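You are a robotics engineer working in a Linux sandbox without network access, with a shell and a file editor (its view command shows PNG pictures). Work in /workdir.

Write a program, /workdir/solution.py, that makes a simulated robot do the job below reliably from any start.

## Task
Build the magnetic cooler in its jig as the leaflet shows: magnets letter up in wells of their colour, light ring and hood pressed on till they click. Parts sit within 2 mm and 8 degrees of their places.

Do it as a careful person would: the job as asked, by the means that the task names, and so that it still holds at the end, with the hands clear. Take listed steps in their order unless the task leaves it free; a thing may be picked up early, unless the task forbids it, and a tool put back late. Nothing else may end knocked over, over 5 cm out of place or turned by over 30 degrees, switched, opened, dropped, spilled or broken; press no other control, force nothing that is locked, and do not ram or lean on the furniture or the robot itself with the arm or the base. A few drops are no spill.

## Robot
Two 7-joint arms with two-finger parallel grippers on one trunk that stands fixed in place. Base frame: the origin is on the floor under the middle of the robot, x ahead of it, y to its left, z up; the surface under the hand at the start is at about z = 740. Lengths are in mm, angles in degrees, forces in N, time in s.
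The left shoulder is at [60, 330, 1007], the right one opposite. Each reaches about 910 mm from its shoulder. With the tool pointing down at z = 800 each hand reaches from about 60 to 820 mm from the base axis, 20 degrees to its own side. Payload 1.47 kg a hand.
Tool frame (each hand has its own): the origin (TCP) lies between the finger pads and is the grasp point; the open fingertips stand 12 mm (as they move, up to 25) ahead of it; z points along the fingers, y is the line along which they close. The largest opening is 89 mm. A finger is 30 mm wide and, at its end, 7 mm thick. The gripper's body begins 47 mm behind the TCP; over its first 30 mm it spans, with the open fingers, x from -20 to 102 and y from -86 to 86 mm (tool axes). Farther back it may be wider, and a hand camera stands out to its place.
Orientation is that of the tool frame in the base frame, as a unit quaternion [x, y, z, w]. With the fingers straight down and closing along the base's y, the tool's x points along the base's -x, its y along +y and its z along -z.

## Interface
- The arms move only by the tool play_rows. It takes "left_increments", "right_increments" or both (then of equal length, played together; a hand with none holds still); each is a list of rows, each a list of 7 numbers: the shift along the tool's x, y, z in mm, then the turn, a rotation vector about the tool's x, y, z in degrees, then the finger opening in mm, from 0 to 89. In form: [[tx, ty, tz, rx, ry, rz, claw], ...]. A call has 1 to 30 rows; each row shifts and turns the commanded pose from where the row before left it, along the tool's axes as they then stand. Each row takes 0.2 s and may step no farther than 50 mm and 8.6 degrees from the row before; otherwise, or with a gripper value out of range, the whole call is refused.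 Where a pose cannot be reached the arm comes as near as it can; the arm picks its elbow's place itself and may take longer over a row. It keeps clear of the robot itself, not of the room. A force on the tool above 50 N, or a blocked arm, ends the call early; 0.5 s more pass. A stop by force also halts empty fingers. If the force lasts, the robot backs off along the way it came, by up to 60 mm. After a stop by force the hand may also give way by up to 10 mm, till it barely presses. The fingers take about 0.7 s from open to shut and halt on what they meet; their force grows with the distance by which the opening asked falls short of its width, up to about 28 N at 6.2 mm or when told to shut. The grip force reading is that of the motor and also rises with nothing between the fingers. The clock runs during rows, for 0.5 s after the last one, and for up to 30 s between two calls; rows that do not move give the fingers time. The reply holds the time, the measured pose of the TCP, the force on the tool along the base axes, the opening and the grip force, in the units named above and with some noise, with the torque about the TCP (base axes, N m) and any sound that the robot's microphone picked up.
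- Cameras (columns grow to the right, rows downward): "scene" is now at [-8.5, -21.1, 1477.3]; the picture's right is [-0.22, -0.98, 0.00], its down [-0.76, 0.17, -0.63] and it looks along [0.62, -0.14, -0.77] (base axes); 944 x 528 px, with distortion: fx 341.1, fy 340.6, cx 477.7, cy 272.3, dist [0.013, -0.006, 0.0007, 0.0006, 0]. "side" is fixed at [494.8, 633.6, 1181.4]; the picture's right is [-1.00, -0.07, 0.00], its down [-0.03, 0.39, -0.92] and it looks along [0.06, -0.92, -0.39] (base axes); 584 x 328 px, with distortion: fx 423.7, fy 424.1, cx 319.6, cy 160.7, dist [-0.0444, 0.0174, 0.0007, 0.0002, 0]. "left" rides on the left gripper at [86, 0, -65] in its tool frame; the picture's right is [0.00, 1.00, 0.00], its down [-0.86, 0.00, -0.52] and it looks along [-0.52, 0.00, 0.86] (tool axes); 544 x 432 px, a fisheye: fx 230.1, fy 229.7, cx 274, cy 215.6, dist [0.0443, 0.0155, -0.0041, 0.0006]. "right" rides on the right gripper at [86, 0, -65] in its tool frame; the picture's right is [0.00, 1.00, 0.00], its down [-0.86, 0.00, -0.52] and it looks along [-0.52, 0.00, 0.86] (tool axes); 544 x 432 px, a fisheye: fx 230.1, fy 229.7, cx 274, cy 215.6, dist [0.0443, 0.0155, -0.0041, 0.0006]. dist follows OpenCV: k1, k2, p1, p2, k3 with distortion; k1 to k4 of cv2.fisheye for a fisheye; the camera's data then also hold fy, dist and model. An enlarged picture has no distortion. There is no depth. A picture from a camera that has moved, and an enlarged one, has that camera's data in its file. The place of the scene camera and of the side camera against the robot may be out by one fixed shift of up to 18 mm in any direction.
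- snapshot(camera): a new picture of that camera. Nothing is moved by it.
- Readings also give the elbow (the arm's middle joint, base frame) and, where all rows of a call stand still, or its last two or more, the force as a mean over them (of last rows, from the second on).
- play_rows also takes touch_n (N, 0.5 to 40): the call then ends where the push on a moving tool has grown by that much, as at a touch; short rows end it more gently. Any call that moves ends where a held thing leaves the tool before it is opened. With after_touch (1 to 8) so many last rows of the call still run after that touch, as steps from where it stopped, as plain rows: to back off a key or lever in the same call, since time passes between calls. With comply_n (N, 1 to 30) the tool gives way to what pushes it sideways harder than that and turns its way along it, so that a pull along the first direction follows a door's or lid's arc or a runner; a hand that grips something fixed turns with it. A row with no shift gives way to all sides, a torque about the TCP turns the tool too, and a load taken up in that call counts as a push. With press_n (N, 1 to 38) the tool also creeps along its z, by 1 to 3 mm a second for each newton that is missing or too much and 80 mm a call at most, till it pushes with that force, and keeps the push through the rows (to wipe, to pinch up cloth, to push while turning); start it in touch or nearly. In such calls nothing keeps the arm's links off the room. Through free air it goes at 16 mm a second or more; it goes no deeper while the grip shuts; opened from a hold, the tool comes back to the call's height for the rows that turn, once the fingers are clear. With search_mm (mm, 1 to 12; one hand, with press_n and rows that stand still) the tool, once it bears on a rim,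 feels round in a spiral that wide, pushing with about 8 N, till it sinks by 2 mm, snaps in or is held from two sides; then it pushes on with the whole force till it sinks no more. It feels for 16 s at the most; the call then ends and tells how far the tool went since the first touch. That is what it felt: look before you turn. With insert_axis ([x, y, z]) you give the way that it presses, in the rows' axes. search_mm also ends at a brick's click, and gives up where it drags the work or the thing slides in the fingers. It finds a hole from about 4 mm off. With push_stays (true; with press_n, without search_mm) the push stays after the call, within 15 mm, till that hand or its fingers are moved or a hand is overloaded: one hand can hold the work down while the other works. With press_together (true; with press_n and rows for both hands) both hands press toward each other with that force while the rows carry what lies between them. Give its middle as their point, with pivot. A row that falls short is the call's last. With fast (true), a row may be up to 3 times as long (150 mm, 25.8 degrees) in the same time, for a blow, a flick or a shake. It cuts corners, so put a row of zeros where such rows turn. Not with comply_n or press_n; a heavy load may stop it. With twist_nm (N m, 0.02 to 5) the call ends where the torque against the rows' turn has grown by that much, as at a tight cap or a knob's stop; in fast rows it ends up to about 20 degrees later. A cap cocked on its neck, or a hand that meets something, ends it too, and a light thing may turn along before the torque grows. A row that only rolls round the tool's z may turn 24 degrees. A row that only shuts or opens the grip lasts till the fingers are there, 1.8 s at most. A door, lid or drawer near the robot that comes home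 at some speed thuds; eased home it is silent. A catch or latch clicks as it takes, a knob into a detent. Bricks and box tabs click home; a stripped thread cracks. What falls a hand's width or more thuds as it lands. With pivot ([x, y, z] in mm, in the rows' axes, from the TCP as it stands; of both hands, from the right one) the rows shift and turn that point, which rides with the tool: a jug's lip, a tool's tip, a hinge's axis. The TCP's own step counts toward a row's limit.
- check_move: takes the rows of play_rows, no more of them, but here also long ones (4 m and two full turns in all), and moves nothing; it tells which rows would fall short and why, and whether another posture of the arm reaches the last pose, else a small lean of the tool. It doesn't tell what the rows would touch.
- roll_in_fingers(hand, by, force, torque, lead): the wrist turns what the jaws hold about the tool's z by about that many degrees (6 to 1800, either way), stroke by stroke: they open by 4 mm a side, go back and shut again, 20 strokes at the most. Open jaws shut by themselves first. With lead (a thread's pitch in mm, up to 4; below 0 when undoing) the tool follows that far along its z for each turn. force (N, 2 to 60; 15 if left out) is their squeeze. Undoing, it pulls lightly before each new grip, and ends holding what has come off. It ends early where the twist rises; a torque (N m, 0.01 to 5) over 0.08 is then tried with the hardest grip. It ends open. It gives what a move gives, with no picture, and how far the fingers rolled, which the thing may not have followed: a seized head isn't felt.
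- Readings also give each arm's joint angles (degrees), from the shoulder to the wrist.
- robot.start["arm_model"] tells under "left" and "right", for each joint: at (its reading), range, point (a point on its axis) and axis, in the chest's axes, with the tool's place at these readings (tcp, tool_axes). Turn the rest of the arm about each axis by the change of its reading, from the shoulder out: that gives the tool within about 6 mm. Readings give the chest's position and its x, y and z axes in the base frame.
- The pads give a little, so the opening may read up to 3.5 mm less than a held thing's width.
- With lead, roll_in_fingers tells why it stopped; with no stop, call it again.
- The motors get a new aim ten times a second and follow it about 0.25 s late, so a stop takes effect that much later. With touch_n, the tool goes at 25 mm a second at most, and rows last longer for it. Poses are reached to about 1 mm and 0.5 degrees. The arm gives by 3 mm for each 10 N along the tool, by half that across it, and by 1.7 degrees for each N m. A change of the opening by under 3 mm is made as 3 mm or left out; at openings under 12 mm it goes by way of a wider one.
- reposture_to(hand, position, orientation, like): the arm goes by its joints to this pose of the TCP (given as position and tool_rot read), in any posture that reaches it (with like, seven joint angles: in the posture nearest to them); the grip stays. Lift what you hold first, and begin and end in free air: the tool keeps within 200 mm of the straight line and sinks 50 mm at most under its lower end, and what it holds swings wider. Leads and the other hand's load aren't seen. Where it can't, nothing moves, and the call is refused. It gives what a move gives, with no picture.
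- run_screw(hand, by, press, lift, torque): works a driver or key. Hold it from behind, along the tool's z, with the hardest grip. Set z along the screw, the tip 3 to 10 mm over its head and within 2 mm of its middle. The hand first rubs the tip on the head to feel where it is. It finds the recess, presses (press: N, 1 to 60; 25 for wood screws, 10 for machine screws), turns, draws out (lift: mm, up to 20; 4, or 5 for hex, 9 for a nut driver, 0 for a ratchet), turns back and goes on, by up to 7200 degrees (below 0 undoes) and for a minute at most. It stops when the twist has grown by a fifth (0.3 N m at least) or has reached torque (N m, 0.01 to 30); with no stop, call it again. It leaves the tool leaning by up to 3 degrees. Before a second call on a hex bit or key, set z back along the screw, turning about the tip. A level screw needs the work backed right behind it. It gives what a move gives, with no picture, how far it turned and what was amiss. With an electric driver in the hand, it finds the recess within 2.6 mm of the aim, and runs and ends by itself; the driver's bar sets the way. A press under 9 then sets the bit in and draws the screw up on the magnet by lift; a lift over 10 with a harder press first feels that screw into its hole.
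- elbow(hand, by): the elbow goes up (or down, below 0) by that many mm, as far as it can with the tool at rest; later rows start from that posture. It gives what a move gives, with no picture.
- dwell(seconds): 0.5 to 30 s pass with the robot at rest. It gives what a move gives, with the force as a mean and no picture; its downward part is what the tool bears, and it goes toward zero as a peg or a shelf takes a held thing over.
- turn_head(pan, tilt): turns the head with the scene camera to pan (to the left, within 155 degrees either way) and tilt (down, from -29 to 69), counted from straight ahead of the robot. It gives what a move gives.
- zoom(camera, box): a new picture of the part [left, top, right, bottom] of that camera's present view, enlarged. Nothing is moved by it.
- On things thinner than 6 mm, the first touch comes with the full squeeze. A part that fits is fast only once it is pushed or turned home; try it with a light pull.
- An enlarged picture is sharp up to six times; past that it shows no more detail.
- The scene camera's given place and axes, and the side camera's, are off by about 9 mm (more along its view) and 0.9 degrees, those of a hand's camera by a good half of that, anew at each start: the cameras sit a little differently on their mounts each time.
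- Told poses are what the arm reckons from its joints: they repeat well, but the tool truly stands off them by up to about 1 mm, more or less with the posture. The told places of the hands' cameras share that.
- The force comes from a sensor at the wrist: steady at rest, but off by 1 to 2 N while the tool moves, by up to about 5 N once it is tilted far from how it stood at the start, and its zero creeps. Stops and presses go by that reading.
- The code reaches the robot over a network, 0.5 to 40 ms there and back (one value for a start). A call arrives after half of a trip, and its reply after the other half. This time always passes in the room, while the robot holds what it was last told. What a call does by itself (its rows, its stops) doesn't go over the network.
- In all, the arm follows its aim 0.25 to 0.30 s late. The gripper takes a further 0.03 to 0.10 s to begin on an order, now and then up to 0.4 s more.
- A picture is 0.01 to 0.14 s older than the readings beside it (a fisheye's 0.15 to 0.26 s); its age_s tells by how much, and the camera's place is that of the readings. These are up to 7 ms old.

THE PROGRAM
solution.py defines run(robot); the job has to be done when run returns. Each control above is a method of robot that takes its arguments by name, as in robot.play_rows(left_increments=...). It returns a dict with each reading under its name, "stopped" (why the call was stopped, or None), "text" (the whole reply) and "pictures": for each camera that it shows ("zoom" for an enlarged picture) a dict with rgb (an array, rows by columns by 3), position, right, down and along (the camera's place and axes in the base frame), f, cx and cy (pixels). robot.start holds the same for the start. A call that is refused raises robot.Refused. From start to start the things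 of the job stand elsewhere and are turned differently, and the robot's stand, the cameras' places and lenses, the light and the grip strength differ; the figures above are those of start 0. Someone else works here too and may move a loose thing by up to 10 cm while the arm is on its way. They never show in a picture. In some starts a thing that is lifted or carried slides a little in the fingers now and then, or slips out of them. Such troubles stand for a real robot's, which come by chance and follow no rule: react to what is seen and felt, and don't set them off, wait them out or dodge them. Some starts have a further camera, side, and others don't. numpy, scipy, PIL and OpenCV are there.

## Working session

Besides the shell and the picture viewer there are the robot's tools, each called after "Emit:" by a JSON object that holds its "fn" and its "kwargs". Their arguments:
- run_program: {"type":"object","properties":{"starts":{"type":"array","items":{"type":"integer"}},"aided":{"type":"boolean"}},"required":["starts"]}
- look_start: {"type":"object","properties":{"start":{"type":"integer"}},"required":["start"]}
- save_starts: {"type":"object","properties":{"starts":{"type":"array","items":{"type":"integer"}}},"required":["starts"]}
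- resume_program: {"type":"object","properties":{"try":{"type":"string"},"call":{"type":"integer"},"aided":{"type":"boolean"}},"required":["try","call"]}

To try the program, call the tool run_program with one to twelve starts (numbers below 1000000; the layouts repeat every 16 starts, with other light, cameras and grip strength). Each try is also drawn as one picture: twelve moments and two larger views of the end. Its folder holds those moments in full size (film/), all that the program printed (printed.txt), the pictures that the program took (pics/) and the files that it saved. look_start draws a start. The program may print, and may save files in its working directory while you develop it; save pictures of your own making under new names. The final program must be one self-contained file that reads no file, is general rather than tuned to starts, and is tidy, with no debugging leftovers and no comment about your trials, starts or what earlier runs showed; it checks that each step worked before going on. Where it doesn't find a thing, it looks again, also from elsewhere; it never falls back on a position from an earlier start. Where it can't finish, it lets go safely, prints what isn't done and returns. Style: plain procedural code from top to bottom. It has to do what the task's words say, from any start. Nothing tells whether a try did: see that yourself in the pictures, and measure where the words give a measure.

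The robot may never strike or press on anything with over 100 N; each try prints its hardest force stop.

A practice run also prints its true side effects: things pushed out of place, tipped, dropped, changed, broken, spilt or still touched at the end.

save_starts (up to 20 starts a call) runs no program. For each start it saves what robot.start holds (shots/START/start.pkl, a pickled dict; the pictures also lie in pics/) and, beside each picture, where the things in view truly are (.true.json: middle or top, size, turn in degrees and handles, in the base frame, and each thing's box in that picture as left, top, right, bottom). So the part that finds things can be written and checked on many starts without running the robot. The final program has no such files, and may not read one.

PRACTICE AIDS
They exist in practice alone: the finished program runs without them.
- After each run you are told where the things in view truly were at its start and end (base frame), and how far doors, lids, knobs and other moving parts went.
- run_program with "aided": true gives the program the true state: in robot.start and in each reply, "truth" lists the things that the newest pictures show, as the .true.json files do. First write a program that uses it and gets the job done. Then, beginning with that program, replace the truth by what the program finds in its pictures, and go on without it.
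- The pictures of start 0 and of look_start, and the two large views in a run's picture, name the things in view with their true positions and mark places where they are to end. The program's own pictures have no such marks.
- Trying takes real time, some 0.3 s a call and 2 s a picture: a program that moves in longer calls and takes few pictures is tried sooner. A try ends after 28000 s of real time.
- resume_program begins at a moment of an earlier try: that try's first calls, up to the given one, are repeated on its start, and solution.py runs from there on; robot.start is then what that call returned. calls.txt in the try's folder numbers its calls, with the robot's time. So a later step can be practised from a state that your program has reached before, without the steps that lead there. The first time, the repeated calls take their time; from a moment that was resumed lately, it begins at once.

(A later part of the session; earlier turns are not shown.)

```bash
cd /workdir && cat src/h_handling.py
```

```text
# ---------------------------------------------------------------- choosing a grasp

def grasps(part, holds, pitches, anyhow=False):
    """Ways to hold a part: the part's pose in the tool frame, and its width between the fingers."""
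    model, pose = part["model"], part["pose"]
    if model["looks"] == 90:
        yaws = np.arange(0, 360, 90)
    else:
        level_line = np.cross(Z, pose[:3, 2]) if tilt_of(pose) % 180 > 8 else cell["pallet"][:3, 0]
        yaws = bearing(level_line @ pose[:3, :3]) + np.arange(0, 360, 15)
    sides = [(turn(yaw * Z), model["width"]) for yaw in yaws]
    if anyhow:  # also by its top and foot, or by two corners
        sides += [(turn(yaws[0] * Z) @ turn(way * X), model["height"]) for way in (-90, 90)]
        sides += [(turn((yaw + 45) * Z), round(1.4 * model["width"])) for yaw in yaws if model["looks"] == 90]
    for (side, width), pitch in itertools.product(sides, pitches):
        centred = shift(z=model["band"] - model["height"] / 2) @ side @ DOWN @ turn(pitch * Y)
        axes = (pose @ centred)[2]
        if axes[2] < -0.72 and abs(axes[1]) < 0.6:
            for offset, level in holds:
                yield inverse(centred @ shift(-offset, 0, model["band"] - level - tip_reach(width))), width


def grasp_is_clear(hand, part, grip, width, slack, solids):
    tool = part["pose"] @ inverse(grip)
    margin = slack - 1
    return (within_reach(hand, tool, 14)
            and room(tool, hand_points(width, margin), solids) > 0.2
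            and all(room(tool @ shift(z=-back), hand_points(width + 2 * slack, margin), solids) > 0.2 for back in (0, 8, 20)))


def obstacles_round(hand, part):
    """The obstacles, set level with what the part rests on, since the arm's told level wanders a little."""
    foot = lowest(part["pose"], part["model"]["points"]) - cell["pallet"][2, 3]
    error = wrapped(foot, PALLET_THICKNESS)
    return moved(obstacles(hand, part), shift(z=error if abs(error) < 2.5 and foot < 15 else 0))


def free_seats(part):
    """The poses in which a part may end."""
    model, shell = part["model"], cell["shell"]
    wells = WELLS[cell["redness"].argsort()]
    places = {"red magnet": wells[3:], "blue magnet": wells[:3]}.get(part["name"], [np.zeros(3)])
    seats = [shell @ shift(*place + (model["seat"] + model["height"] / 2) * Z) for place in places]
    taken = [each["pose"][:3, 3] for each in cell["parts"] if each["fitted"] and each["name"] == part["name"]]
    return [seat @ turn(yaw * Z) for seat in seats if all(length(seat[:3, 3] - point) > 5 for point in taken)
            for yaw in range(0, 360, model["looks"] or 15)]


def best_seat(hand, part, grip, solids):
    """The seat that suits this grip best, if the fingers have room at any."""
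    model, options = part["model"], []
    spin = attitude(hand, part["pose"] @ inverse(grip))[0]
    for seat in free_seats(part):
        tool = shift(z=model.get("drops", -0.7) + 0.7) @ seat @ inverse(grip)
        if within_reach(hand, tool, 8):
            last_spin = attitude(hand, tool)[0]
            options.append((abs(last_spin - spin) + 3 * max(abs(last_spin - 180) - 100, 0), seat, tool))
    for _, seat, tool in sorted(options, key=lambda option: option[0]):
        if room(tool, hand_points(model["width"] + 3), solids) > 0.3:
            return seat
    return None


def plan_fitting(hand, part, luck):
    """A grasp with which this hand can take the part straight to its seat."""
    model, solids, built = part["model"], obstacles_round(hand, part), obstacles(hand, part)
    spin = attitude(hand, cell["aim"][hand])[0]

    def cost(grasp):
        tool = part["pose"] @ inverse(grasp[0])
        return abs(attitude(hand, tool)[0] - spin) + 300 * abs(tool[2, 1]) + 100 * luck * cell["dice"].random()

    for pitch, slack, hold in itertools.product((0, -7, 7), (4, 2), model["holds"]):
        for grip, width in sorted(grasps(part, [hold], [pitch]), key=cost):
            if grasp_is_clear(hand, part, grip, width, slack, solids):
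                if not model["looks"]:
                    squared = turn(-bearing(grip[1]) * Z + 90 * Z)
                    part["pose"], grip = part["pose"] @ inverse(squared), grip @ inverse(squared)
                seat = best_seat(hand, part, grip, built)
                if seat is not None:
                    return dict(grip=grip, width=width, slack=slack, seat=seat)
                break
    return None


def free_spots(hand, part):
    """Places on the pallet with room to put a part down, the handiest first."""
    spots = to_world(cell["pallet"], np.array(list(itertools.product(range(-90, 61, 15), range(-225, 226, 15), [2.0]))))
    solids = surroundings(part)[len(BENCH):] + moved(MAGNET_SEATS, cell["pallet"])
    space = gap(solids, spots) - part["model"]["width"] / 2
    distances = [length(spots[:, :2] - cell["shoulder"][each][:2]) for each in (hand, other(hand))]
    cost = (length(spots - cell["shell"][:3, 3]) / 10 + length(spots - part["pose"][:3, 3]) / 20 - np.minimum(space, 50)
            + np.maximum(distances[0] - 660, 0) + np.maximum(distances[1] - 660, 0) / 3)
    return [spots[index] - 2 * Z for index in np.argsort(cost) if space[index] > 12]


def place_to_put_down(hand, part, tool, grip, width, pitch):
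    """The tool's pose as it sets the part on a free spot, with that pitch."""
    points = np.concatenate([to_world(grip, part["model"]["points"]), hand_points(width)])
    solids, side = obstacles(hand, part), 1 if hand == "right" else -1
    for spot, spin in itertools.product(free_spots(hand, part)[:32:4], (45, 0, -45, 90, -90)):
        last = tool_pose(hand, spot, 180 + side * spin) @ turn(pitch * Y)
        last = shift(*(spot - (last @ grip)[:3, 3])[:2], spot[2] - lowest(last, points)) @ last
        if (within_reach(hand, last) and room(shift(z=4) @ last, hand_points(width + 10, 5), solids) > 1
                and can_follow(hand, [tool, last])):
            return last
    return None


def plan_moving(hand, part, luck):
    """A grasp and a place to put the part down, as near to upright as one move can get it."""
    model, solids = part["model"], obstacles_round(hand, part)
    levels = [level for level in model["band"] + np.arange(-5.4, 3) if level < model["height"] - 3.2]
    pitches = np.arange(-30, 66, 5)
    attitudes = np.array([DOWN @ turn(pitch * Y) for pitch in pitches])
    options = []
    for grip, width in grasps(part, list(itertools.product((0, -9, 9, -12, 12), levels)), range(0, 360, 10), True):
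        tool = part["pose"] @ inverse(grip)
        tilts = np.degrees(np.arccos(np.clip(attitudes[:, 2, :3] @ grip[:3, 2], -1, 1)))
        feet, tips = ((attitudes[:, 2, :3] @ points.T).min(1) for points in (to_world(grip, model["points"]), hand_points(width)))
        falls = np.maximum(feet - tips + 0.7, 0)
        # Let go with a small tilt, a part rights itself; with a large one it ends on its side or on its head.
        costs = np.where(tilts < 36, tilts, np.where(tilts < 122, 150 + abs(tilts - 90), 500 - tilts)) + 12 * falls + abs(pitches) / 4
        bite = tip_reach(width) - to_world(grip, (model["band"] - model["height"] / 2) * Z)[2]
        cost = (costs.min() + angle_between(tool[:3, 2], -Z) / 3 + 80 * abs(tool[2, 1]) + abs(grip[0, 3]) / 2
                + 1.3 * (5.4 - bite) ** 2 + 30 * (width > model["width"]) + 20 * luck * cell["dice"].random())
        options += [(cost + 25 * (slack < 4), grip, width, slack, pitches[costs.argmin()]) for slack in (4, 2)]
    clear = (option for option in sorted(options, key=lambda option: option[0]) if grasp_is_clear(hand, part, *option[1:4], solids))
    for _, grip, width, slack, pitch in itertools.islice(clear, 40):
        tool = part["pose"] @ inverse(grip)
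        last = place_to_put_down(hand, part, tool, grip, width, pitch) if can_follow(hand, [tool]) else None
        if last is not None:
            note('plan_moving', _, grip[:3, 3], width, slack, pitch, attitude(hand, tool), tilt_of(last @ grip))  #dev
            return dict(grip=grip, width=width, slack=slack, last=last)
    return None


# ---------------------------------------------------------------- handling

def pick(hand, part, plan):
    model, grip, width = part["model"], plan["grip"], plan["width"]
    back = tip_reach(width) - to_world(grip, model["points"])[:, 2].min() + 7
    travel(hand, part["pose"] @ inverse(grip) @ shift(z=-back), width + 2 * plan["slack"])
    picture = photograph(hand, part["pose"][:3, 3], model["width"] / 2 + 8)
    pose, seen = refine(model, [picture], part["pose"], (1, 1, 0.05, 0.1, 0.1, 0.3), surroundings(part))
    note('pick', hand, part['name'], seen, difference(pose, part['pose']), grip[:3, 3], attitude(hand, cell['aim'][hand]))  #dev
    peek([picture], model, pose, surroundings(part), 'pick')  #dev
    if seen < 0.3:
        raise Trouble(f"the {part['name']} is no longer there")
    tool = pose @ inverse(grip)
    if not go(hand, tool @ shift(z=-5), tool, step=2.5, touch=3):
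        steady(hand, tool)
    if length(difference(tool, measured(hand))[:3]) > 1.5:
        raise Trouble(f"the fingers didn't get round the {part['name']}")
    part["grip"] = inverse(measured(hand)) @ pose
    part["grip"][1, 3] = grip[1, 3]
    cell["held"], cell["clicks"], part["presses"] = part, 0, 0
    set_fingers(hand, width - SQUEEZE)
    note('  closed', opening_of(hand), cell['reply'][hand + '_grip_force'], force_on(hand))  #dev
    check_hold(hand)


def is_holding(hand):
    return opening_of(hand) > cell["claw"][hand] + 2.2


def check_hold(hand):
    if not is_holding(hand):
        raise Trouble(f"the {cell['held']['name']} isn't in the fingers")


def let_go(hand, slack):
    part, cell["held"] = cell["held"], None
    part["pose"] = measured(hand) @ part["grip"]
    set_fingers(hand, min(round(opening_of(hand) + 2 * slack), WIDE))
    go(hand, shift(z=part["model"]["height"] + 4) @ cell["aim"][hand], step=6)


def put_down(hand, last):
    travel(hand, shift(z=14) @ last)
    check_hold(hand)
    go(hand, shift(z=-2) @ last, step=1.2, touch=3)
    let_go(hand, 5)


def take_aim(hand, part, seat, hover):
    """The tool's pose with the part in its seat, from a picture of the assembly and one of the held part over it."""
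    model, middle = part["model"], cell["shell"][:3, 3]
    above = shift(z=hover) @ seat @ inverse(part["grip"])
    seat = inverse(cell["shell"]) @ seat
    behind = (shift(*6 * Z - back * heading(bearing(above[:3, 0]))) @ above for back in (70, 55, 40, 25, -40))
    travel(hand, next((pose for pose in behind if within_reach(hand, pose, 2)), above))
    check_hold(hand)
    pictures = [photograph(hand, np.r_[middle[:2], top_of_assembly() - 5], 36)]
    travel(hand, shift(z=4) @ above)
    go(hand, above, step=3, touch=4)
    check_hold(hand)
    rise = (measured(hand) @ part["grip"])[2, 3] - middle[2]
    pictures.append(photograph(hand, middle + rise / 2 * Z, 33 + rise / 3))
    tool = pictures[1]["tool"]
    pose, seen = refine(model, pictures[1:], tool @ part["grip"], (1, 0.5, 0.15, 0.3, 3, 1), axes=tool[:3, :3])
    slide = difference(inverse(tool) @ pose, part["grip"])
    note('  held', seen, slide, opening_of(hand))  #dev
    peek(pictures[1:], model, pose, (), 'held')  #dev
    if seen < 0.3 * model["shows"] or length(slide[:3]) > 2.2 or length(slide[3:5]) > 7:
        raise Trouble(f"the {part['name']} has slid in the fingers")
    part.update(pose=pose, grip=inverse(tool) @ pose)
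    for picture in pictures:
        picture["fingers"] += moved(model["solids"], picture["tool"] @ part["grip"])
    too_high = sight_assembly(pictures)
    return shift(z=too_high) @ cell["shell"] @ seat @ inverse(part["grip"])


def feel_in(hand, level, caught, reaches, force, way=0.0):
    """Lowers the hand to about that level. On a rim it feels round, first that way, till it sinks. Tells whether it did."""
    unloaded, last = force_on(hand), np.zeros(3)
    bear_down(hand, 4, level - 1.5, unloaded)
    low = max(level + caught, measured(hand)[2, 3] - 0.8)
    o = [measured(hand)[2, 3] - level]  #dev
    corners = [reach * corner for reach in reaches for corner in (X, X + Y, Y - X, -X - Y, X - Y, X)]
    for corner in corners + [last] * bool(reaches):
        if measured(hand)[2, 3] > low:
            creep(hand, to_world(turn(way * Z), corner - last))
            last = corner
            o += [measured(hand)[2, 3] - level]  #dev
    bear_down(hand, 5, level - 1.5, unloaded)
    sunk = measured(hand)[2, 3] < low
    o += [measured(hand)[2, 3] - level]  #dev
    if sunk:
        bear_down(hand, force, level - 1 - force / 12, unloaded)
    note('  feel_in', np.array(o), sunk, measured(hand)[2, 3] - level, force_on(hand) - unloaded, opening_of(hand))  #dev
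    return sunk


def insert(hand, part, seat):
    model = part["model"]
    hover = top_of_assembly() + 5 - lowest(seat, model["points"])
    checkpoint('insert ' + part['name'], seat=seat)  #dev
    way = 1 if attitude(hand, seat @ inverse(part["grip"]))[0] < 180 else -1
    seat = inverse(cell["shell"]) @ seat
    # The heat sink's square socket is hidden under it, so each turn that looks the same is tried.
    attempts = [(0, model["feels"])] * 2
    if "keyed" in model:
        yaws = range(0, model["keyed"], model["looks"])
        attempts = [(yaw, []) for yaw in yaws] + [(yaw, model["feels"]) for yaw in yaws[::-1]]
    while attempts:
        yaw, reaches = attempts.pop(0)
        goal = take_aim(hand, part, cell["shell"] @ seat @ turn(way * yaw * Z), hover)
        low = model["rim"] + 2.5
        for height in (hover - 2, low) if hover > low + 4.5 else (low,):
            go(hand, shift(z=height) @ goal, step=1.5, touch=4)
            steady(hand, shift(z=height) @ goal)
        sunk = feel_in(hand, goal[2, 3], model["caught"], reaches, 5)
        note('  insert', part['name'], yaw, difference(measured(hand), goal), truth(goal @ part['grip'], hand))  #dev
        if sunk and "pressed" in model:
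            creep(hand, 0.7 * (middle_of_jig() - cell["shell"][:3, 3]))
        if sunk or not (attempts or "keyed" in model):
            let_go(hand, 1.5)
            return
        creep(hand, 4 * Z)
        go(hand, shift(z=hover + 6) @ goal, step=5)
    parts_named("cooling tile")[0]["fitted"] = False
    raise Trouble(f"the {part['name']} doesn't go onto the tile")


def press(hand, part, seat):
    """Pushes on a part that is nearly in its seat: on its top, or on its shoulder with the fingers round its lip."""
    model, solids = part["model"], obstacles(hand, part)
    opening, level = model.get("pressed", (6, model["height"]))
    slack = 7 * (level < model["height"])
    if "pressed" in model:
        seat = put_at(seat, [*part["pose"][:2, 3], seat[2, 3]])
    middle = to_world(seat, (level - model["height"] / 2 + tip_reach(opening)) * Z)
    spin = attitude(hand, cell["aim"][hand])[0] + 60 * part["presses"]
    part["presses"] += 1
    options = itertools.product(lattice(0 if slack else 4, 2), range(25, 340, 5))
    tools = (tool_pose(hand, middle + offset, each)
             for offset, each in sorted(options, key=lambda option: 50 * length(option[0]) + abs(wrapped(option[1] - spin))))
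    tool = next((tool for tool in tools
                 if within_reach(hand, tool, 8) and room(shift(z=1) @ tool, hand_points(opening), solids) > 0.9), None)
    if tool is None:
        raise Trouble(f"the fingers have no room over the {part['name']}")
    above = shift(z=highest(part) - highest(dict(part, pose=seat)) + (0.8 if slack else 4)) @ tool
    travel(hand, shift(z=9) @ above, opening + slack)
    go(hand, above, step=1.5, touch=4)
    steady(hand, above)
    if slack:
        set_fingers(hand, opening - SQUEEZE)
    if "pressed" in model:
        bear_down(hand, 43, tool[2, 3] - 4, force_on(hand))
    else:
        feel_in(hand, tool[2, 3], 0.6, [1.6], 9, bearing(part["pose"][:3, 2]))
    creep(hand, difference(measured(hand), cell["aim"][hand])[:3])
    note('  pressed', difference(measured(hand), tool)[:3], force_on(hand))  #dev
    if slack:
        set_fingers(hand, opening + slack)
    creep(hand, 4 * Z)
    go(hand, shift(z=12) @ cell["aim"][hand], step=6)
```

```bash
cd /workdir && cat dev/lg.sh; bash dev/lg.sh 29 55 1000 1200 xxx | cut -c1-220 | tail -90
```

```text
#!/bin/bash
# lg.sh run start from to [exclude]
sed -E "s/(left|right) joints allow[^|]*//; s/\{[^}]*\}//; s/np.float64\(([0-9]*)[0-9.]*\)/\1/; s/array//" /workdir/runs/$(printf %03d $1)_start$2/log.txt | grep -v "TEXT *$" | awk -v a=$3 -v b=$4 '$1>=a&&$1<=b' | grep -v "${5:-steady\|bear \|free \|mount \| cal }" | sed 's/  */ /g; s/TRUE [a-z ]*/T/; s/\[ /[/g' | cut -c1-190
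1004.5 feel_in [-1.43 -1.43] True -1.43 [-0.1 0.1 0.3] 44.1
1004.5 insert heat sink 0 [0.24 0.37 -1.43 1.05 -1.36 2.71] T[526.0, 20.0, 790.0] T2 Y-178.0 [779.0, 801.0]
1011.4 inspect right heat sink [0.24 0.61 0.62] [525.27 20.09 785.38] 0.0 T[525.0, 20.0, 786.0] T0 Y178.0 [776.0, 796.0]
1011.4 assembly 0.24 [1.21 -0.74 -0.1 -1.23]
1011.4 AT SEAT heat sink [0.44 0.39 -0.54 0.02 0.05 -1.19] 0
1017.4 inspect right ring fan [0.16 0.93 0.93] [414.63 43.99 755.57] 0.0 T[415.0, 44.0, 756.0] T0 Y1.0 [752.0, 760.0]
1017.4 colour 1.28
1019.3 pick right ring fan 0.96 [0.21 0.1 0.03 0. -0.05 -0. ] [0. -0. 21.04] (254, ([0.01, -0.01, 0. ]))
1022.6 steady [0.21 -0.17 -0.56] [0.4 -0.9 0.8]
1024.3 closed 44.1 27.3 [0.5 -0.6 0.9]
1031.6 held 0.84 [-0.12 -0.5 -0.47 -0.12 -0.25 -0.01] 43.3
1031.6 assembly 0.24 [-2.04 -0.37 1.33 -1.41]
1035.1 steady [0.35 -0.03 -0.77] [0.1 -0.8 0.7]
1036.3 bear [524.31 19.46 828.5 ] [0.1 0.3 -0.1] 43.3
1037.4 bear [524.21 19.66 827.5 ] [0. 0.3 0.1] 43.3
1038.6 bear [524.61 19.56 826.3 ] [0. 0.2 -0.1] 43.3
1039.8 bear [524.41 19.86 825.4 ] [0.1 0. 0.1] 43.3
1041.0 bear [524.61 19.76 824.1 ] [0. 0.1 0.1] 43.3
1042.1 bear [524.51 19.76 821.9 ] [0.2 0.2 -0.1] 43.3
1043.3 bear [524.51 19.66 821.2 ] [0.2 -0.1 -0.2] 43.3
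1044.5 bear [524.21 19.66 820.2 ] [0.1 -0.1 -0.2] 43.3
1045.6 bear [524.61 19.66 819. ] [0.2 0. -0.2] 43.3
1046.6 bear [524.61 19.76 819.1 ] [0.2 0.1 -0.2] 43.3
1047.6 bear [524.51 19.46 818. ] [0.1 -0.1 0.1] 43.3
1048.5 bear [524.61 19.56 818.1 ] [0.1 -0.1 0.1] 43.3
1049.5 bear [524.61 19.76 818.9 ] [0. 0.3 0. ] 43.3
1049.5 feel_in [-1.13 -1.13] True -1.13 [0. 0.3 0. ] 43.3
1049.5 insert ring fan 0 [0.25 0.23 -1.13 0.7 -0.7 -1.59] T[525.0, 20.0, 799.0] T1 Y-7.0 [795.0, 804.0]
1056.0 inspect right ring fan [0.13 0.91 0.91] [524.98 19.65 791.97] 0.0 T[525.0, 20.0, 793.0] T0 Y-6.0 [789.0, 797.0]
1056.0 colour 1.19
1056.0 assembly 0.27 [-0.51 -0.61 -0.14 1.73]
1056.0 AT SEAT ring fan [0.18 -0.03 -1.15 0.02 0.05 -0.28] 0
1063.4 inspect right grille hood [0.15 0.72 0.82] [388.63 -262.61 765.7 ] 0.0 T[389.0, -263.0, 766.0] T0 Y103.0 [752.0, 780.0]
1066.0 pick right grille hood 0.79 [0.44 -0.57 0.08 0.06 -0.03 -0.09] [-0. -0. 15.93] (274, ([0.02, 0. , -0. ]))
1070.5 steady [0.05 0.55 -0.29] [-0.2 -0.9 0.8]
1071.5 steady [-0.05 0.45 -0.39] [0.1 -1. 0.6]
1072.5 steady [0.05 -0.55 0.51] [0.2 -1.1 0.5]
1073.5 steady [-0.05 -0.55 -0.59] [0. -0.7 0.6]
1074.4 steady [-0.15 0.75 0.71] [0.1 -0.9 0.3]
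1075.6 closed 60.0 24.2 [0. -0.8 0.7]
1083.5 held 0.73 [-0.35 -0.53 -0.18 -0.07 0.03 -0.03] 60.0
1083.5 assembly 0.23 [0.96 -0.16 -1.19 1.16]
1087.0 steady [0.26 0.13 0.16] [0.1 -0.7 0.8]
1091.7 steady [-0.44 -0.07 1.17] [0. -0.6 0.5]
1092.7 steady [-0.34 -0.27 0.17] [0.1 -0.8 0.5]
1093.6 steady [-0.34 -0.27 0.27] [0.3 -0.6 0.4]
1094.8 bear [524.91 19.16 813. ] [-0.4 0.1 0.2] 60.0
1096.0 bear [525.01 19.36 811.9 ] [-0.2 0.2 0.2] 60.0
1097.2 bear [525.01 19.06 811. ] [-0.4 -0.2 0. ] 60.0
1098.3 bear [525.01 18.96 810. ] [-0.3 -0.3 -0.1] 60.0
1099.5 bear [525.01 19.06 808.7 ] [-0.4 -0.1 0.2] 60.0
1100.7 bear [524.81 19.06 807.8 ] [-0.6 0.1 0.2] 60.0
1101.9 bear [524.91 19.16 806.6 ] [-0.4 0. 0. ] 60.0
1101.9 feel_in [-1.37 -1.37] True -1.37 [-0.4 0. 0. ] 60.0
1101.9 insert grille hood 0 [0.24 0.07 -1.37 0.77 -1. 0.89] T[525.0, 19.0, 791.0] T1 Y90.0 [775.0, 806.0]
1109.7 inspect right grille hood [0.14 0.77 0.77] [526.03 20.17 787.27] 0.0 T[526.0, 20.0, 788.0] T0 Y90.0 [773.0, 802.0]
1109.7 assembly 0.33 [-0.98 -0.38 0.74 -2.82]
1109.7 AT SEAT grille hood [2.35 0.64 -1.46 0.02 0.05 3.54] 0
1116.4 steady [0.15 -0.43 0.09] [-0.1 -0.8 0.7]
1117.3 steady [0.05 0.57 0.19] [-0.1 -1.1 0.7]
1118.3 steady [0.25 -0.53 0.19] [0.1 -0.9 0.6]
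1119.3 steady [0.25 -0.43 0.19] [-0.1 -1.1 0.5]
1120.3 steady [-0.85 0.57 -0.01] [-0.1 -0.9 0.9]
1121.2 steady [0.05 0.67 0.19] [0. -0.9 0.8]
1122.6 bear [525.31 20.36 830. ] [0. 0. 0.] 17.5
1124.0 bear [525.51 20.46 828.3 ] [0.1 -0.3 -0.2] 17.5
1125.2 bear [525.41 20.56 827. ] [0.1 0.2 -0.1] 17.5
1126.3 pressed [-0.25 0.43 -4.75] [0.2 -0.8 1. ]
1133.6 inspect right grille hood [0.13 0.78 0.78] [525.88 19.94 787.36] 0.0 T[526.0, 20.0, 788.0] T0 Y90.0 [773.0, 802.0]
1133.6 assembly 0.13 [1.94 0.44 -1.11 1.12]
1133.6 AT SEAT grille hood [2.2 0.41 -0.63 0.02 0.05 3.59] 0
1141.5 steady [0.3 -0.25 0.48] [0. -0.9 1. ]
1142.5 steady [0.2 -0.25 0.48] [0. -0.6 1. ]
1143.8 bear [525.11 18.96 829.9 ] [0. 0. 0.1] 17.9
1145.4 bear [525.51 20.26 827.9 ] [0. -0.4 -0.1] 17.9
1146.8 bear [525.51 20.46 826.9 ] [0. -0.3 -0.2] 17.9
1148.0 pressed [0.2 0.85 -4.11] [-0.1 -1. 1.4]
1155.0 inspect right grille hood [0.17 0.77 0.77] [525.65 19.46 787.19] 0.0 T[526.0, 20.0, 788.0] T0 Y90.0 [773.0, 802.0]
1155.0 assembly 0.12 [2.16 -0.95 -0.98 1.61]
1155.0 AT SEAT grille hood [1.97 -0.07 -0.79 0.02 0.05 3.63] 0
1168.7 steady [0.36 -0.24 0.12] [0.1 -1. 1.1]
1169.7 steady [0.26 -0.34 0.02] [0.2 -0.8 0.8]
1170.6 steady [-0.64 1.06 -0.18] [0.1 -0.8 0.8]
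1172.0 bear [524.91 19.46 830.1 ] [0. 0. 0.2] 18.2
1173.4 bear [524.91 19.36 827.8 ] [0.1 0. 0. ] 18.2
1174.5 bear [524.71 19.26 826.8 ] [0.1 0.1 0.2] 18.2
1175.5 pressed [-0.36 0.14 -3.61] [-0.1 -0.8 1.1]
1182.7 inspect right grille hood [0.07 0.78 0.78] [525.48 19.51 787.19] 0.0 T[526.0, 20.0, 788.0] T0 Y90.0 [773.0, 802.0]
1182.7 assembly 0.14 [-2.22 -1.3 -0.77 1.22]
1182.7 AT SEAT grille hood [1.8 -0.03 -0.8 0.02 0.05 3.67] 0
```

```bash
cd /workdir && cat src/g_inspect.py src/b_parts.py
```

```text
# ---------------------------------------------------------------- close looks

def solve_mount(hand, sightings, level_doubt):
    """Sets the camera's mount and the shell's pose so that all sightings of the shell agree."""
    shell = cell["shell"]

    def misfit(numbers):
        mount = NOMINAL_MOUNT @ nudged(np.eye(4), numbers)
        errors = [difference(tool @ mount @ seen, nudged(shell, numbers[6:])) / 0.3 for tool, seen in sightings]
        return np.r_[np.ravel(errors), numbers / [5, 5, 8, 0.5, 0.5, 0.5, 30, 30, level_doubt, 0.05, 0.05, 10]]

    result = least_squares(misfit, np.zeros(12), loss="soft_l1", f_scale=2)
    cell["mount"][hand] = NOMINAL_MOUNT @ nudged(np.eye(4), result.x)
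    cell["shell"] = nudged(shell, result.x[6:])
    note('mount', hand, result.x, np.abs(result.fun).max())  #dev


def feel_jig(hand):
    """The level of the jig's top, felt with the fingertips."""
    middle = cell["shell"][:3, 3]
    away = bearing(middle - cell["shoulder"][hand])
    points = hand_points(14)
    poses = [tool_pose(hand, middle - 47 * heading(away), attitude(hand, rest_pose(hand))[0], lean * heading(away - 90))
             for lean in range(0, 40, 2)]
    pose = next((pose for pose in poses if within_reach(hand, shift(z=60) @ pose)), None)
    if pose is None:
        raise Trouble(f"the {hand} hand doesn't reach the jig")
    pose = shift(*pose[:3, 3] - to_world(pose, tip_reach(14) * Z)) @ pose
    travel(hand, shift(z=24) @ pose, 14)
    for depth, step in ((20, 2.0), (5, 0.5)):
        if not go(hand, shift(z=-depth) @ pose, step=step, touch=2.5):
            raise Trouble("the jig isn't where it was seen")
        level, pose = lowest(measured(hand), points), cell["aim"][hand]
        note('touch', hand, level)  #dev
        go(hand, shift(z=2.5) @ pose)
    return level


def read_wells(picture, shell):
    """Notes how much more red than blue each well looks."""
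    rims = np.array([circle_edge(7.1, 4, well, 1.0)[:, :3] for well in WELLS])
    colours = sample(picture["rgb"], project(picture, to_world(shell, rims)))
    cell["redness"] += np.median(tinge(colours, PARTS["red magnet"]["hue"]) - tinge(colours, PARTS["blue magnet"]["hue"]), 1)


def calibrate(hand):
    """Finds out how the hand's camera sits, from views all round the shell and a touch on the jig. Tells the shell's place."""
    sightings = []
    for spin, back, height in ((320, 80, 120), (320, 0, 70), (230, 0, 65), (140, 0, 65), (140, 70, 80), (230, 70, 110)):
        shell = cell["shell"]
        picture = look_at(hand, shell[:3, 3], 36 if sightings else 55, spin if hand == "right" else 360 - spin, back, height)
        shifts = lattice(10, 1, (-4, 0, 4)) if len(sightings) > 2 else lattice(24, 1, range(-16, 17, 4))
        pose, seen = best_fit(SHELL, [picture], [shell], shifts, (5, 5, 5, 1, 1, 5), tries=3)
        note('cal', hand, seen)  #dev
        if seen > 0.35:
            sightings.append((picture["tool"], inverse(picture["pose"]) @ pose))
            solve_mount(hand, sightings, 1)
            read_wells(picture, pose)
    if len(sightings) < 4:
        raise Trouble("the shell isn't where it was seen")
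    cell["shell"] = put_at(cell["shell"], [*cell["shell"][:2, 3], feel_jig(hand)])
    solve_mount(hand, sightings, 0.03)
    cell["pallet"] = put_at(cell["pallet"], cell["shell"][:3, 3]) @ shift(*-SHELL_PLACE[:3, 3])
    return cell["shell"][:3, 3]


def sight_assembly(pictures):
    """Notes where the pictures put the assembly, which has some play in the jig. Tells how much too high they put it."""
    pieces = [(piece["model"], inverse(cell["shell"]) @ piece["pose"]) for piece in assembly()]
    whole = dict(SHELL, solids=[solid for model, pose in pieces for solid in moved(model["solids"], pose)],
                 points=np.concatenate([to_world(pose, model["points"]) for model, pose in pieces]),
                 tangents=np.concatenate([model["tangents"] @ pose[:3, :3].T for model, pose in pieces]))
    loose = [solid for part in cell["parts"] if not part["fitted"] and part is not cell["held"]
             for solid in moved(part["model"]["solids"], part["pose"])]
    centred = put_at(cell["shell"], middle_of_jig())
    fits = [refine(whole, pictures, pose, (1.5, 1.5, 0.5, 0.001, 0.001, 2), loose, 0.4)
            for pose in promising(whole, pictures, [centred], lattice(2.5, 0.5, (-0.8, 0, 0.8)), loose, 3)]
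    pose, seen = max(fits, key=lambda fit: fit[1])
    change = difference(pose, centred)
    note('  assembly', seen, change[[0, 1, 2, 5]])  #dev
    peek(pictures[-1:], whole, pose, loose, 'assembly')  #dev
    if seen < 0.28 or length(change[:2]) > 2.8 or abs(change[2]) > 2:
        return 0.0
    motion = shift(z=-change[2]) @ pose @ inverse(cell["shell"])
    for piece in assembly():
        piece["pose"] = motion @ piece["pose"]
    cell["shell"] = motion @ cell["shell"]
    return change[2]


def resting_poses(model, point, tilts):
    """The ways in which a part may rest at the pallet's level with those tilts."""
    poses, looks = [], model["looks"]
    for tilt in tilts:
        ways = np.linspace(0, 360, max(1, round(36 * np.sin(np.radians(tilt)))), endpoint=False)
        spins = [0]
        if looks and (tilt % 180 == 0 or looks < 90):
            spins = np.linspace(0, looks, max(3, looks // 10), endpoint=False)
        elif looks:
            spins = (-10, 0, 10)
        for way, spin in itertools.product(ways, spins):
            pose = turn(way * Z) @ turn(tilt * X) @ turn(spin * Z)
            poses.append(put_at(pose, [*point[:2], cell["pallet"][2, 3] - lowest(pose, model["points"])]))
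    return poses


def facing(pose, picture):
    """The angle under which a picture shows a part's top."""
    return angle_between(pose[:3, 2], picture["pose"][:3, 3] - pose[:3, 3])


def top_is_marked(model, pose, picture, others):
    """Whether the face taken for the top shows a letter or the walls of a pocket; None if it is hidden."""
    frame, ticks = pose @ shift(z=model["height"] / 2), np.arange(-model["marks"], model["marks"], 0.2)
    view, places = top_view([picture], frame, ticks, ticks)
    points = to_world(frame, places[::4, ::4].reshape(-1, 3))
    if facing(pose, picture) > 66 or hidden([*others, *picture["fingers"]], points, picture["pose"][:3, 3]).mean() > 0.03:
        return None
    # Rows and columns are averaged to quiet the grain; the second difference passes over smooth glare.
    profiles = np.array([np.log(view + 10).mean(axis) for axis in (0, 1)])
    sharpest = length(profiles[:, 8:] - 2 * profiles[:, 4:-4] + profiles[:, :-8]).max()
    note('marked', facing(pose, picture), sharpest)  #dev
    return sharpest > 0.2


def right_way_up(hand, part, pose, pictures):
    """A magnet and the block have the same outline either way up; the marks on their top tell."""
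    model, others = part["model"], surroundings(part)
    both = [pose, pose @ turn(180 * X)]
    for side in [*both, None]:
        for picture, guess in itertools.product(pictures[::-1], (0, 1)):
            marked = top_is_marked(model, both[guess], picture, others)
            if marked is not None:
                return both[guess if marked else 1 - guess]
        if side is not None:
            spin = (bearing(-side[:3, 2]) - bearing(pose[:3, 3] - cell["shoulder"][hand])) % 360
            pictures.append(look_at(hand, pose[:3, 3], 20, spin, -30, 55))
    raise Trouble(f"can't see which way up the {part['name']} lies")


def has_its_colour(model, pose, pictures):
    if "hue" not in model:
        return True
    colours = [sample(picture["rgb"], project(picture, to_world(pose, 0.8 * model["points"]))[None]) for picture in pictures]
    note('colour', np.percentile(tinge(np.array(colours), model["hue"]), 75))  #dev
    return np.percentile(tinge(np.array(colours), model["hue"]), 75) > 0.08


def locate(part, pictures, reach):
    """The part's pose in close pictures, looked for that far round its noted place, and the share that was seen."""
    model, point, others = part["model"], part["pose"][:3, 3], surroundings(part)
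    nearby = lattice(3, 0.75, np.arange(-3, 4))
    fits = [best_fit(model, pictures, [part["pose"]], nearby, FREE, others, 2)]
    levels = [-PALLET_THICKNESS, 0, POST_HEIGHT]
    if off_centre(point) < 50:
        levels = [0, *np.arange(JIG_HEIGHT, top_of_assembly() - cell["pallet"][2, 3] + 1.5, 1.3 * model["step"])]
    for tilts in ([0], range(10, 91, 10) if model["width"] < 20 else range(8, 50, 8)):
        if max(seen for _, seen in fits) < 0.85 * model["shows"]:
            fits.append(best_fit(model, pictures, resting_poses(model, point, tilts),
                                 lattice(reach, model["step"], levels), FREE, others, 3 + len(tilts)))
    pose, seen = max(fits, key=lambda fit: fit[1])
    o = [tilt_of(pose), *[f[1] for f in fits]]  #dev
    # A slight tilt is believed only if it fits clearly better than none.
    if tilt_of(pose) < 10:
        upright = nudged(pose, np.r_[0, 0, 0, swing(pose[:3, 2], Z)])
        level = best_fit(model, pictures, [upright], nearby / 2, UPRIGHT, others, 3)
        o += [level[1]]  #dev
        if level[1] > seen - 0.025:
            pose, seen = level
    cell['o'] = np.array(o)  #dev
    return pose, seen


def inspect(hand, part, luck):
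    """Measures a part's pose from two close views. Tells the pictures if it is there."""
    model, point, others = part["model"], part["pose"][:3, 3], surroundings(part)
    reach, pictures = 8 + model["width"] / 3, []
    middle, radius = point, model["width"] / 2 + reach + 3
    if off_centre(point) < 27:
        middle, radius = np.r_[cell["shell"][:2, 3], point[2]], 38
    spin = attitude(hand, cell["aim"][hand])[0] + luck * cell["dice"].uniform(-70, 70)
    for back, height in ((86, 70), (0, 60)):
        pictures.append(look_at(hand, middle, radius, spin, back, height))
        spin = attitude(hand, cell["aim"][hand])[0]
    pose, seen = locate(part, pictures, reach)
    note('inspect', hand, part['name'], cell['o'], pose[:3, 3], tilt_of(pose), truth(pose))  #dev
    peek(pictures, model, pose, others, part['name'])  #dev
    enough = 0.45 if off_centre(pose[:3, 3]) < 27 else 0.72 - 0.07 * luck
    if seen < enough * model["shows"] or not has_its_colour(model, pose, pictures):
        return None
    if "marks" in model:
        righted = right_way_up(hand, part, pose, pictures)
        if righted is not pose:
            pose, _ = refine(model, pictures, righted, FREE, others)
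    part["pose"] = pose
    return pictures


def check_fitted(pictures):
    """Takes back the parts that no longer sit right; a finger that brushes one can leave it wedged aslant."""
    for part in cell["parts"]:
        model, seat, others = part["model"], part["pose"], surroundings(part)
        if part["fitted"]:
            leaning = [nudged(seat, np.r_[0.6 * heading(way - 90) + 1.2 * Z, 14 * heading(way)]) for way in range(0, 360, 45)]
            pose, seen = refine(model, pictures, seat, FREE, others, 0.4)
            if seen < 0.8 * model["shows"]:
                pose, seen = best_fit(model, pictures, [seat, *leaning], lattice(0.7, 0.7), FREE, others, 3)
            note('  fitted', part['name'], seen, difference(pose, seat)[:3], tilt_of(pose))  #dev
            if tilt_of(pose) > 6 or seen < 0.35 * model["shows"]:
                part.update(fitted=False, presses=0)


# ---------------------------------------------------------------- the parts

TABLE_LEVEL = 740.0
PALLET_THICKNESS = 12.0
JIG_HEIGHT = 12.0
POST_HEIGHT = 8.0
WELLS = np.array([19 * heading(angle) for angle in range(0, 360, 60)])

# From the middle of the pallet's top, x away from the robot.
PALLET = body([box((-160, 160), (-310, 310), (-PALLET_THICKNESS, -0.1)), box((-158, 158), (-308, 308), (-1, 0))], 0, 8.0)
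BENCH = [*PALLET["solids"], box((-900, 900), (-900, 900), (-99, -PALLET_THICKNESS))]
NEXT_WORK_PLACE = box((-220, 500), (368, 900), (-PALLET_THICKNESS, 125))
SHELL_PLACE = shift(40, 0, JIG_HEIGHT) @ turn(-90 * Z)
# The low rings and the post on the pallet, on which nothing is to be put down.
MAGNET_SEATS = [box((-100, -10), (130, 260), (0, 1)), tube(0, 6, 0, POST_HEIGHT, (70, 130))]

# The shell in its jig, from the shell's floor.
SHELL = body([tube(0, 50, -JIG_HEIGHT, 0, seen=False), *fence(9.3, 10.8, 4, 0, 4),
              *[tube(6.3, 7.6, 0, 3.5, well) for well in WELLS], *[tube(6.8, 7.6, 3.5, 4, well) for well in WELLS]], 0, 1.5,
             circles=[(29.95, 0)] + [(*circle, well) for well in WELLS for circle in ((7.62, 4), (6.3, 3.5), (7.62, 0), (6.3, 0))],
             step=1.0)

# step: of the search in pictures.  shows: the share of its outline that a good picture shows.  hue: see tinge().
# looks: the turn after which it looks the same, 0 for any turn.  keyed: the turn after which it fits again.
# marks: where only marks tell its top from its foot, how far they reach from the middle.
# width: between the fingers.  band: the middle of what they bear on, above the foot.
# holds: how it may be held for fitting, as its offset along the tool's x and the fingertips' level above its foot.
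# seat: the level of its foot above the shell's floor.  rim: how much higher it stands if it misses its seat.
# caught: the height below which its seat has it.  drops: how far it has yet to go when the fingers meet its neighbours.
# feels: how far to feel round for its seat.  pressed: the fingertips' opening and level as they press it till it clicks.
MAGNET = body([tube(0, 6, 0.7, 9.65), tube(0, 5.3, 0, 10, seen=False)], 10, 0.7,
              circles=[(5.65, 10), (6, 9.65), (6, 0.7), (5.3, 0)],
              step=1.0, shows=0.8, looks=0, marks=3.4, width=12, band=5, holds=[(0, 4.9), (12.5, 4.9), (-12.5, 4.9)],
              seat=0, rim=4, caught=2, feels=[0.8])
PARTS = {
    "red magnet": dict(MAGNET, hue=0, count=3),
    "blue magnet": dict(MAGNET, hue=120, count=3),
    "copper block": body(
        [square(9, 0.3, 10), *[dict(wall, seen=False) for wall in fence(8.05, 9, 9, 9.9, 11.5)]], 11.5, 1.0,
        squares=[(9, 9.8), (9, 11.5), (8.05, 11.5), (7.75, 10)],
        step=1.2, shows=0.66, hue=312, looks=90, marks=7.9, width=18, band=5.75, holds=[(0, 7.6)],
        seat=0, rim=4, caught=3.05, drops=2.4, feels=[1.0, 1.6]),
    "cooling tile": body(
        [square(7.5, 0.35, 3.9)], 4, 0.8,
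        step=1.0, shows=0.85, looks=90, width=15, band=2, holds=[(0, 0.6)], seat=10, rim=1.5, caught=1.15, drops=0.9, feels=[0.8]),
    "light ring": body(
        [tube(26.85, 30, 1, 8), tube(27.7, 30, 0, 1), tube(25.9, 28.1, 8, 11.2), tube(25.9, 27.25, 11.2, 12)], 12, 2.5,
        circles=[(25.9, 12), (27.25, 12), (28.1, 11.2), (28.1, 8), (30.05, 8), (30.05, 0), (26.85, 1), (25.9, 8)],
        step=1.6, shows=0.63, looks=0, width=60, band=4, holds=[(0, 2.2)], seat=-0.5, rim=4.5, caught=2.9, feels=[1.5], pressed=(56, 8)),
    "heat sink": body(
        [tube(0, 22, 2.5, 4.4), tube(0, 7, 4.4, 13.2, seen=False), tube(0, 2, 13.2, 20), *fence(7.8, 11, 11, 0, 2.5),
         *[box((7, 22), (-0.5, 0.5), (4.4, 12.5), yaw) for yaw in range(0, 360, 15)]], 21, 3.0,
        circles=[(22.05, 2.65), (21.9, 4.4), (6.75, 13.45), (2.02, 20), (1, 21)],
        step=1.6, shows=0.68, looks=15, keyed=90, width=44, band=7.5, holds=[(0, 3.0)], seat=11.5, rim=2.5, caught=0.8, feels=[0.9, 1.5]),
    "ring fan": body(
        [tube(20.6, 22, 0, 8), tube(2.25, 9, 0, 8, seen=False), tube(9, 20.6, 1, 7, seen=False)], 8, 1.5,
        circles=[(22, 8), (22, 0), (20.6, 8), (9, 8), (2.25, 8)],
        step=1.6, shows=0.9, hue=283, looks=0, width=44, band=4, holds=[(0, 1.5)], seat=25, rim=7.5, caught=3, feels=[1.2, 2.2]),
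    "grille hood": body(
        [tube(26.4, 30, 0, 28), tube(0, 6.8, 26, 28), *[tube(r, r + 1.95, 26, 28) for r in (10.5, 15.5, 20.5)],
         *[box((6.8, 26.4), (-1, 1), (26, 28), yaw) for yaw in range(0, 360, 60)]], 28, 3.0,
        circles=[(30, 0)] + [(r, 28) for r in (6.8, 10.5, 12.45, 15.5, 17.45, 20.5, 22.45, 26.4, 30)],
        step=1.6, shows=0.76, looks=60, width=60, band=14, holds=[(0, 9.0)], seat=8.7, rim=4, caught=2.7, feels=[1.5], pressed=(18, 28)),
}
```

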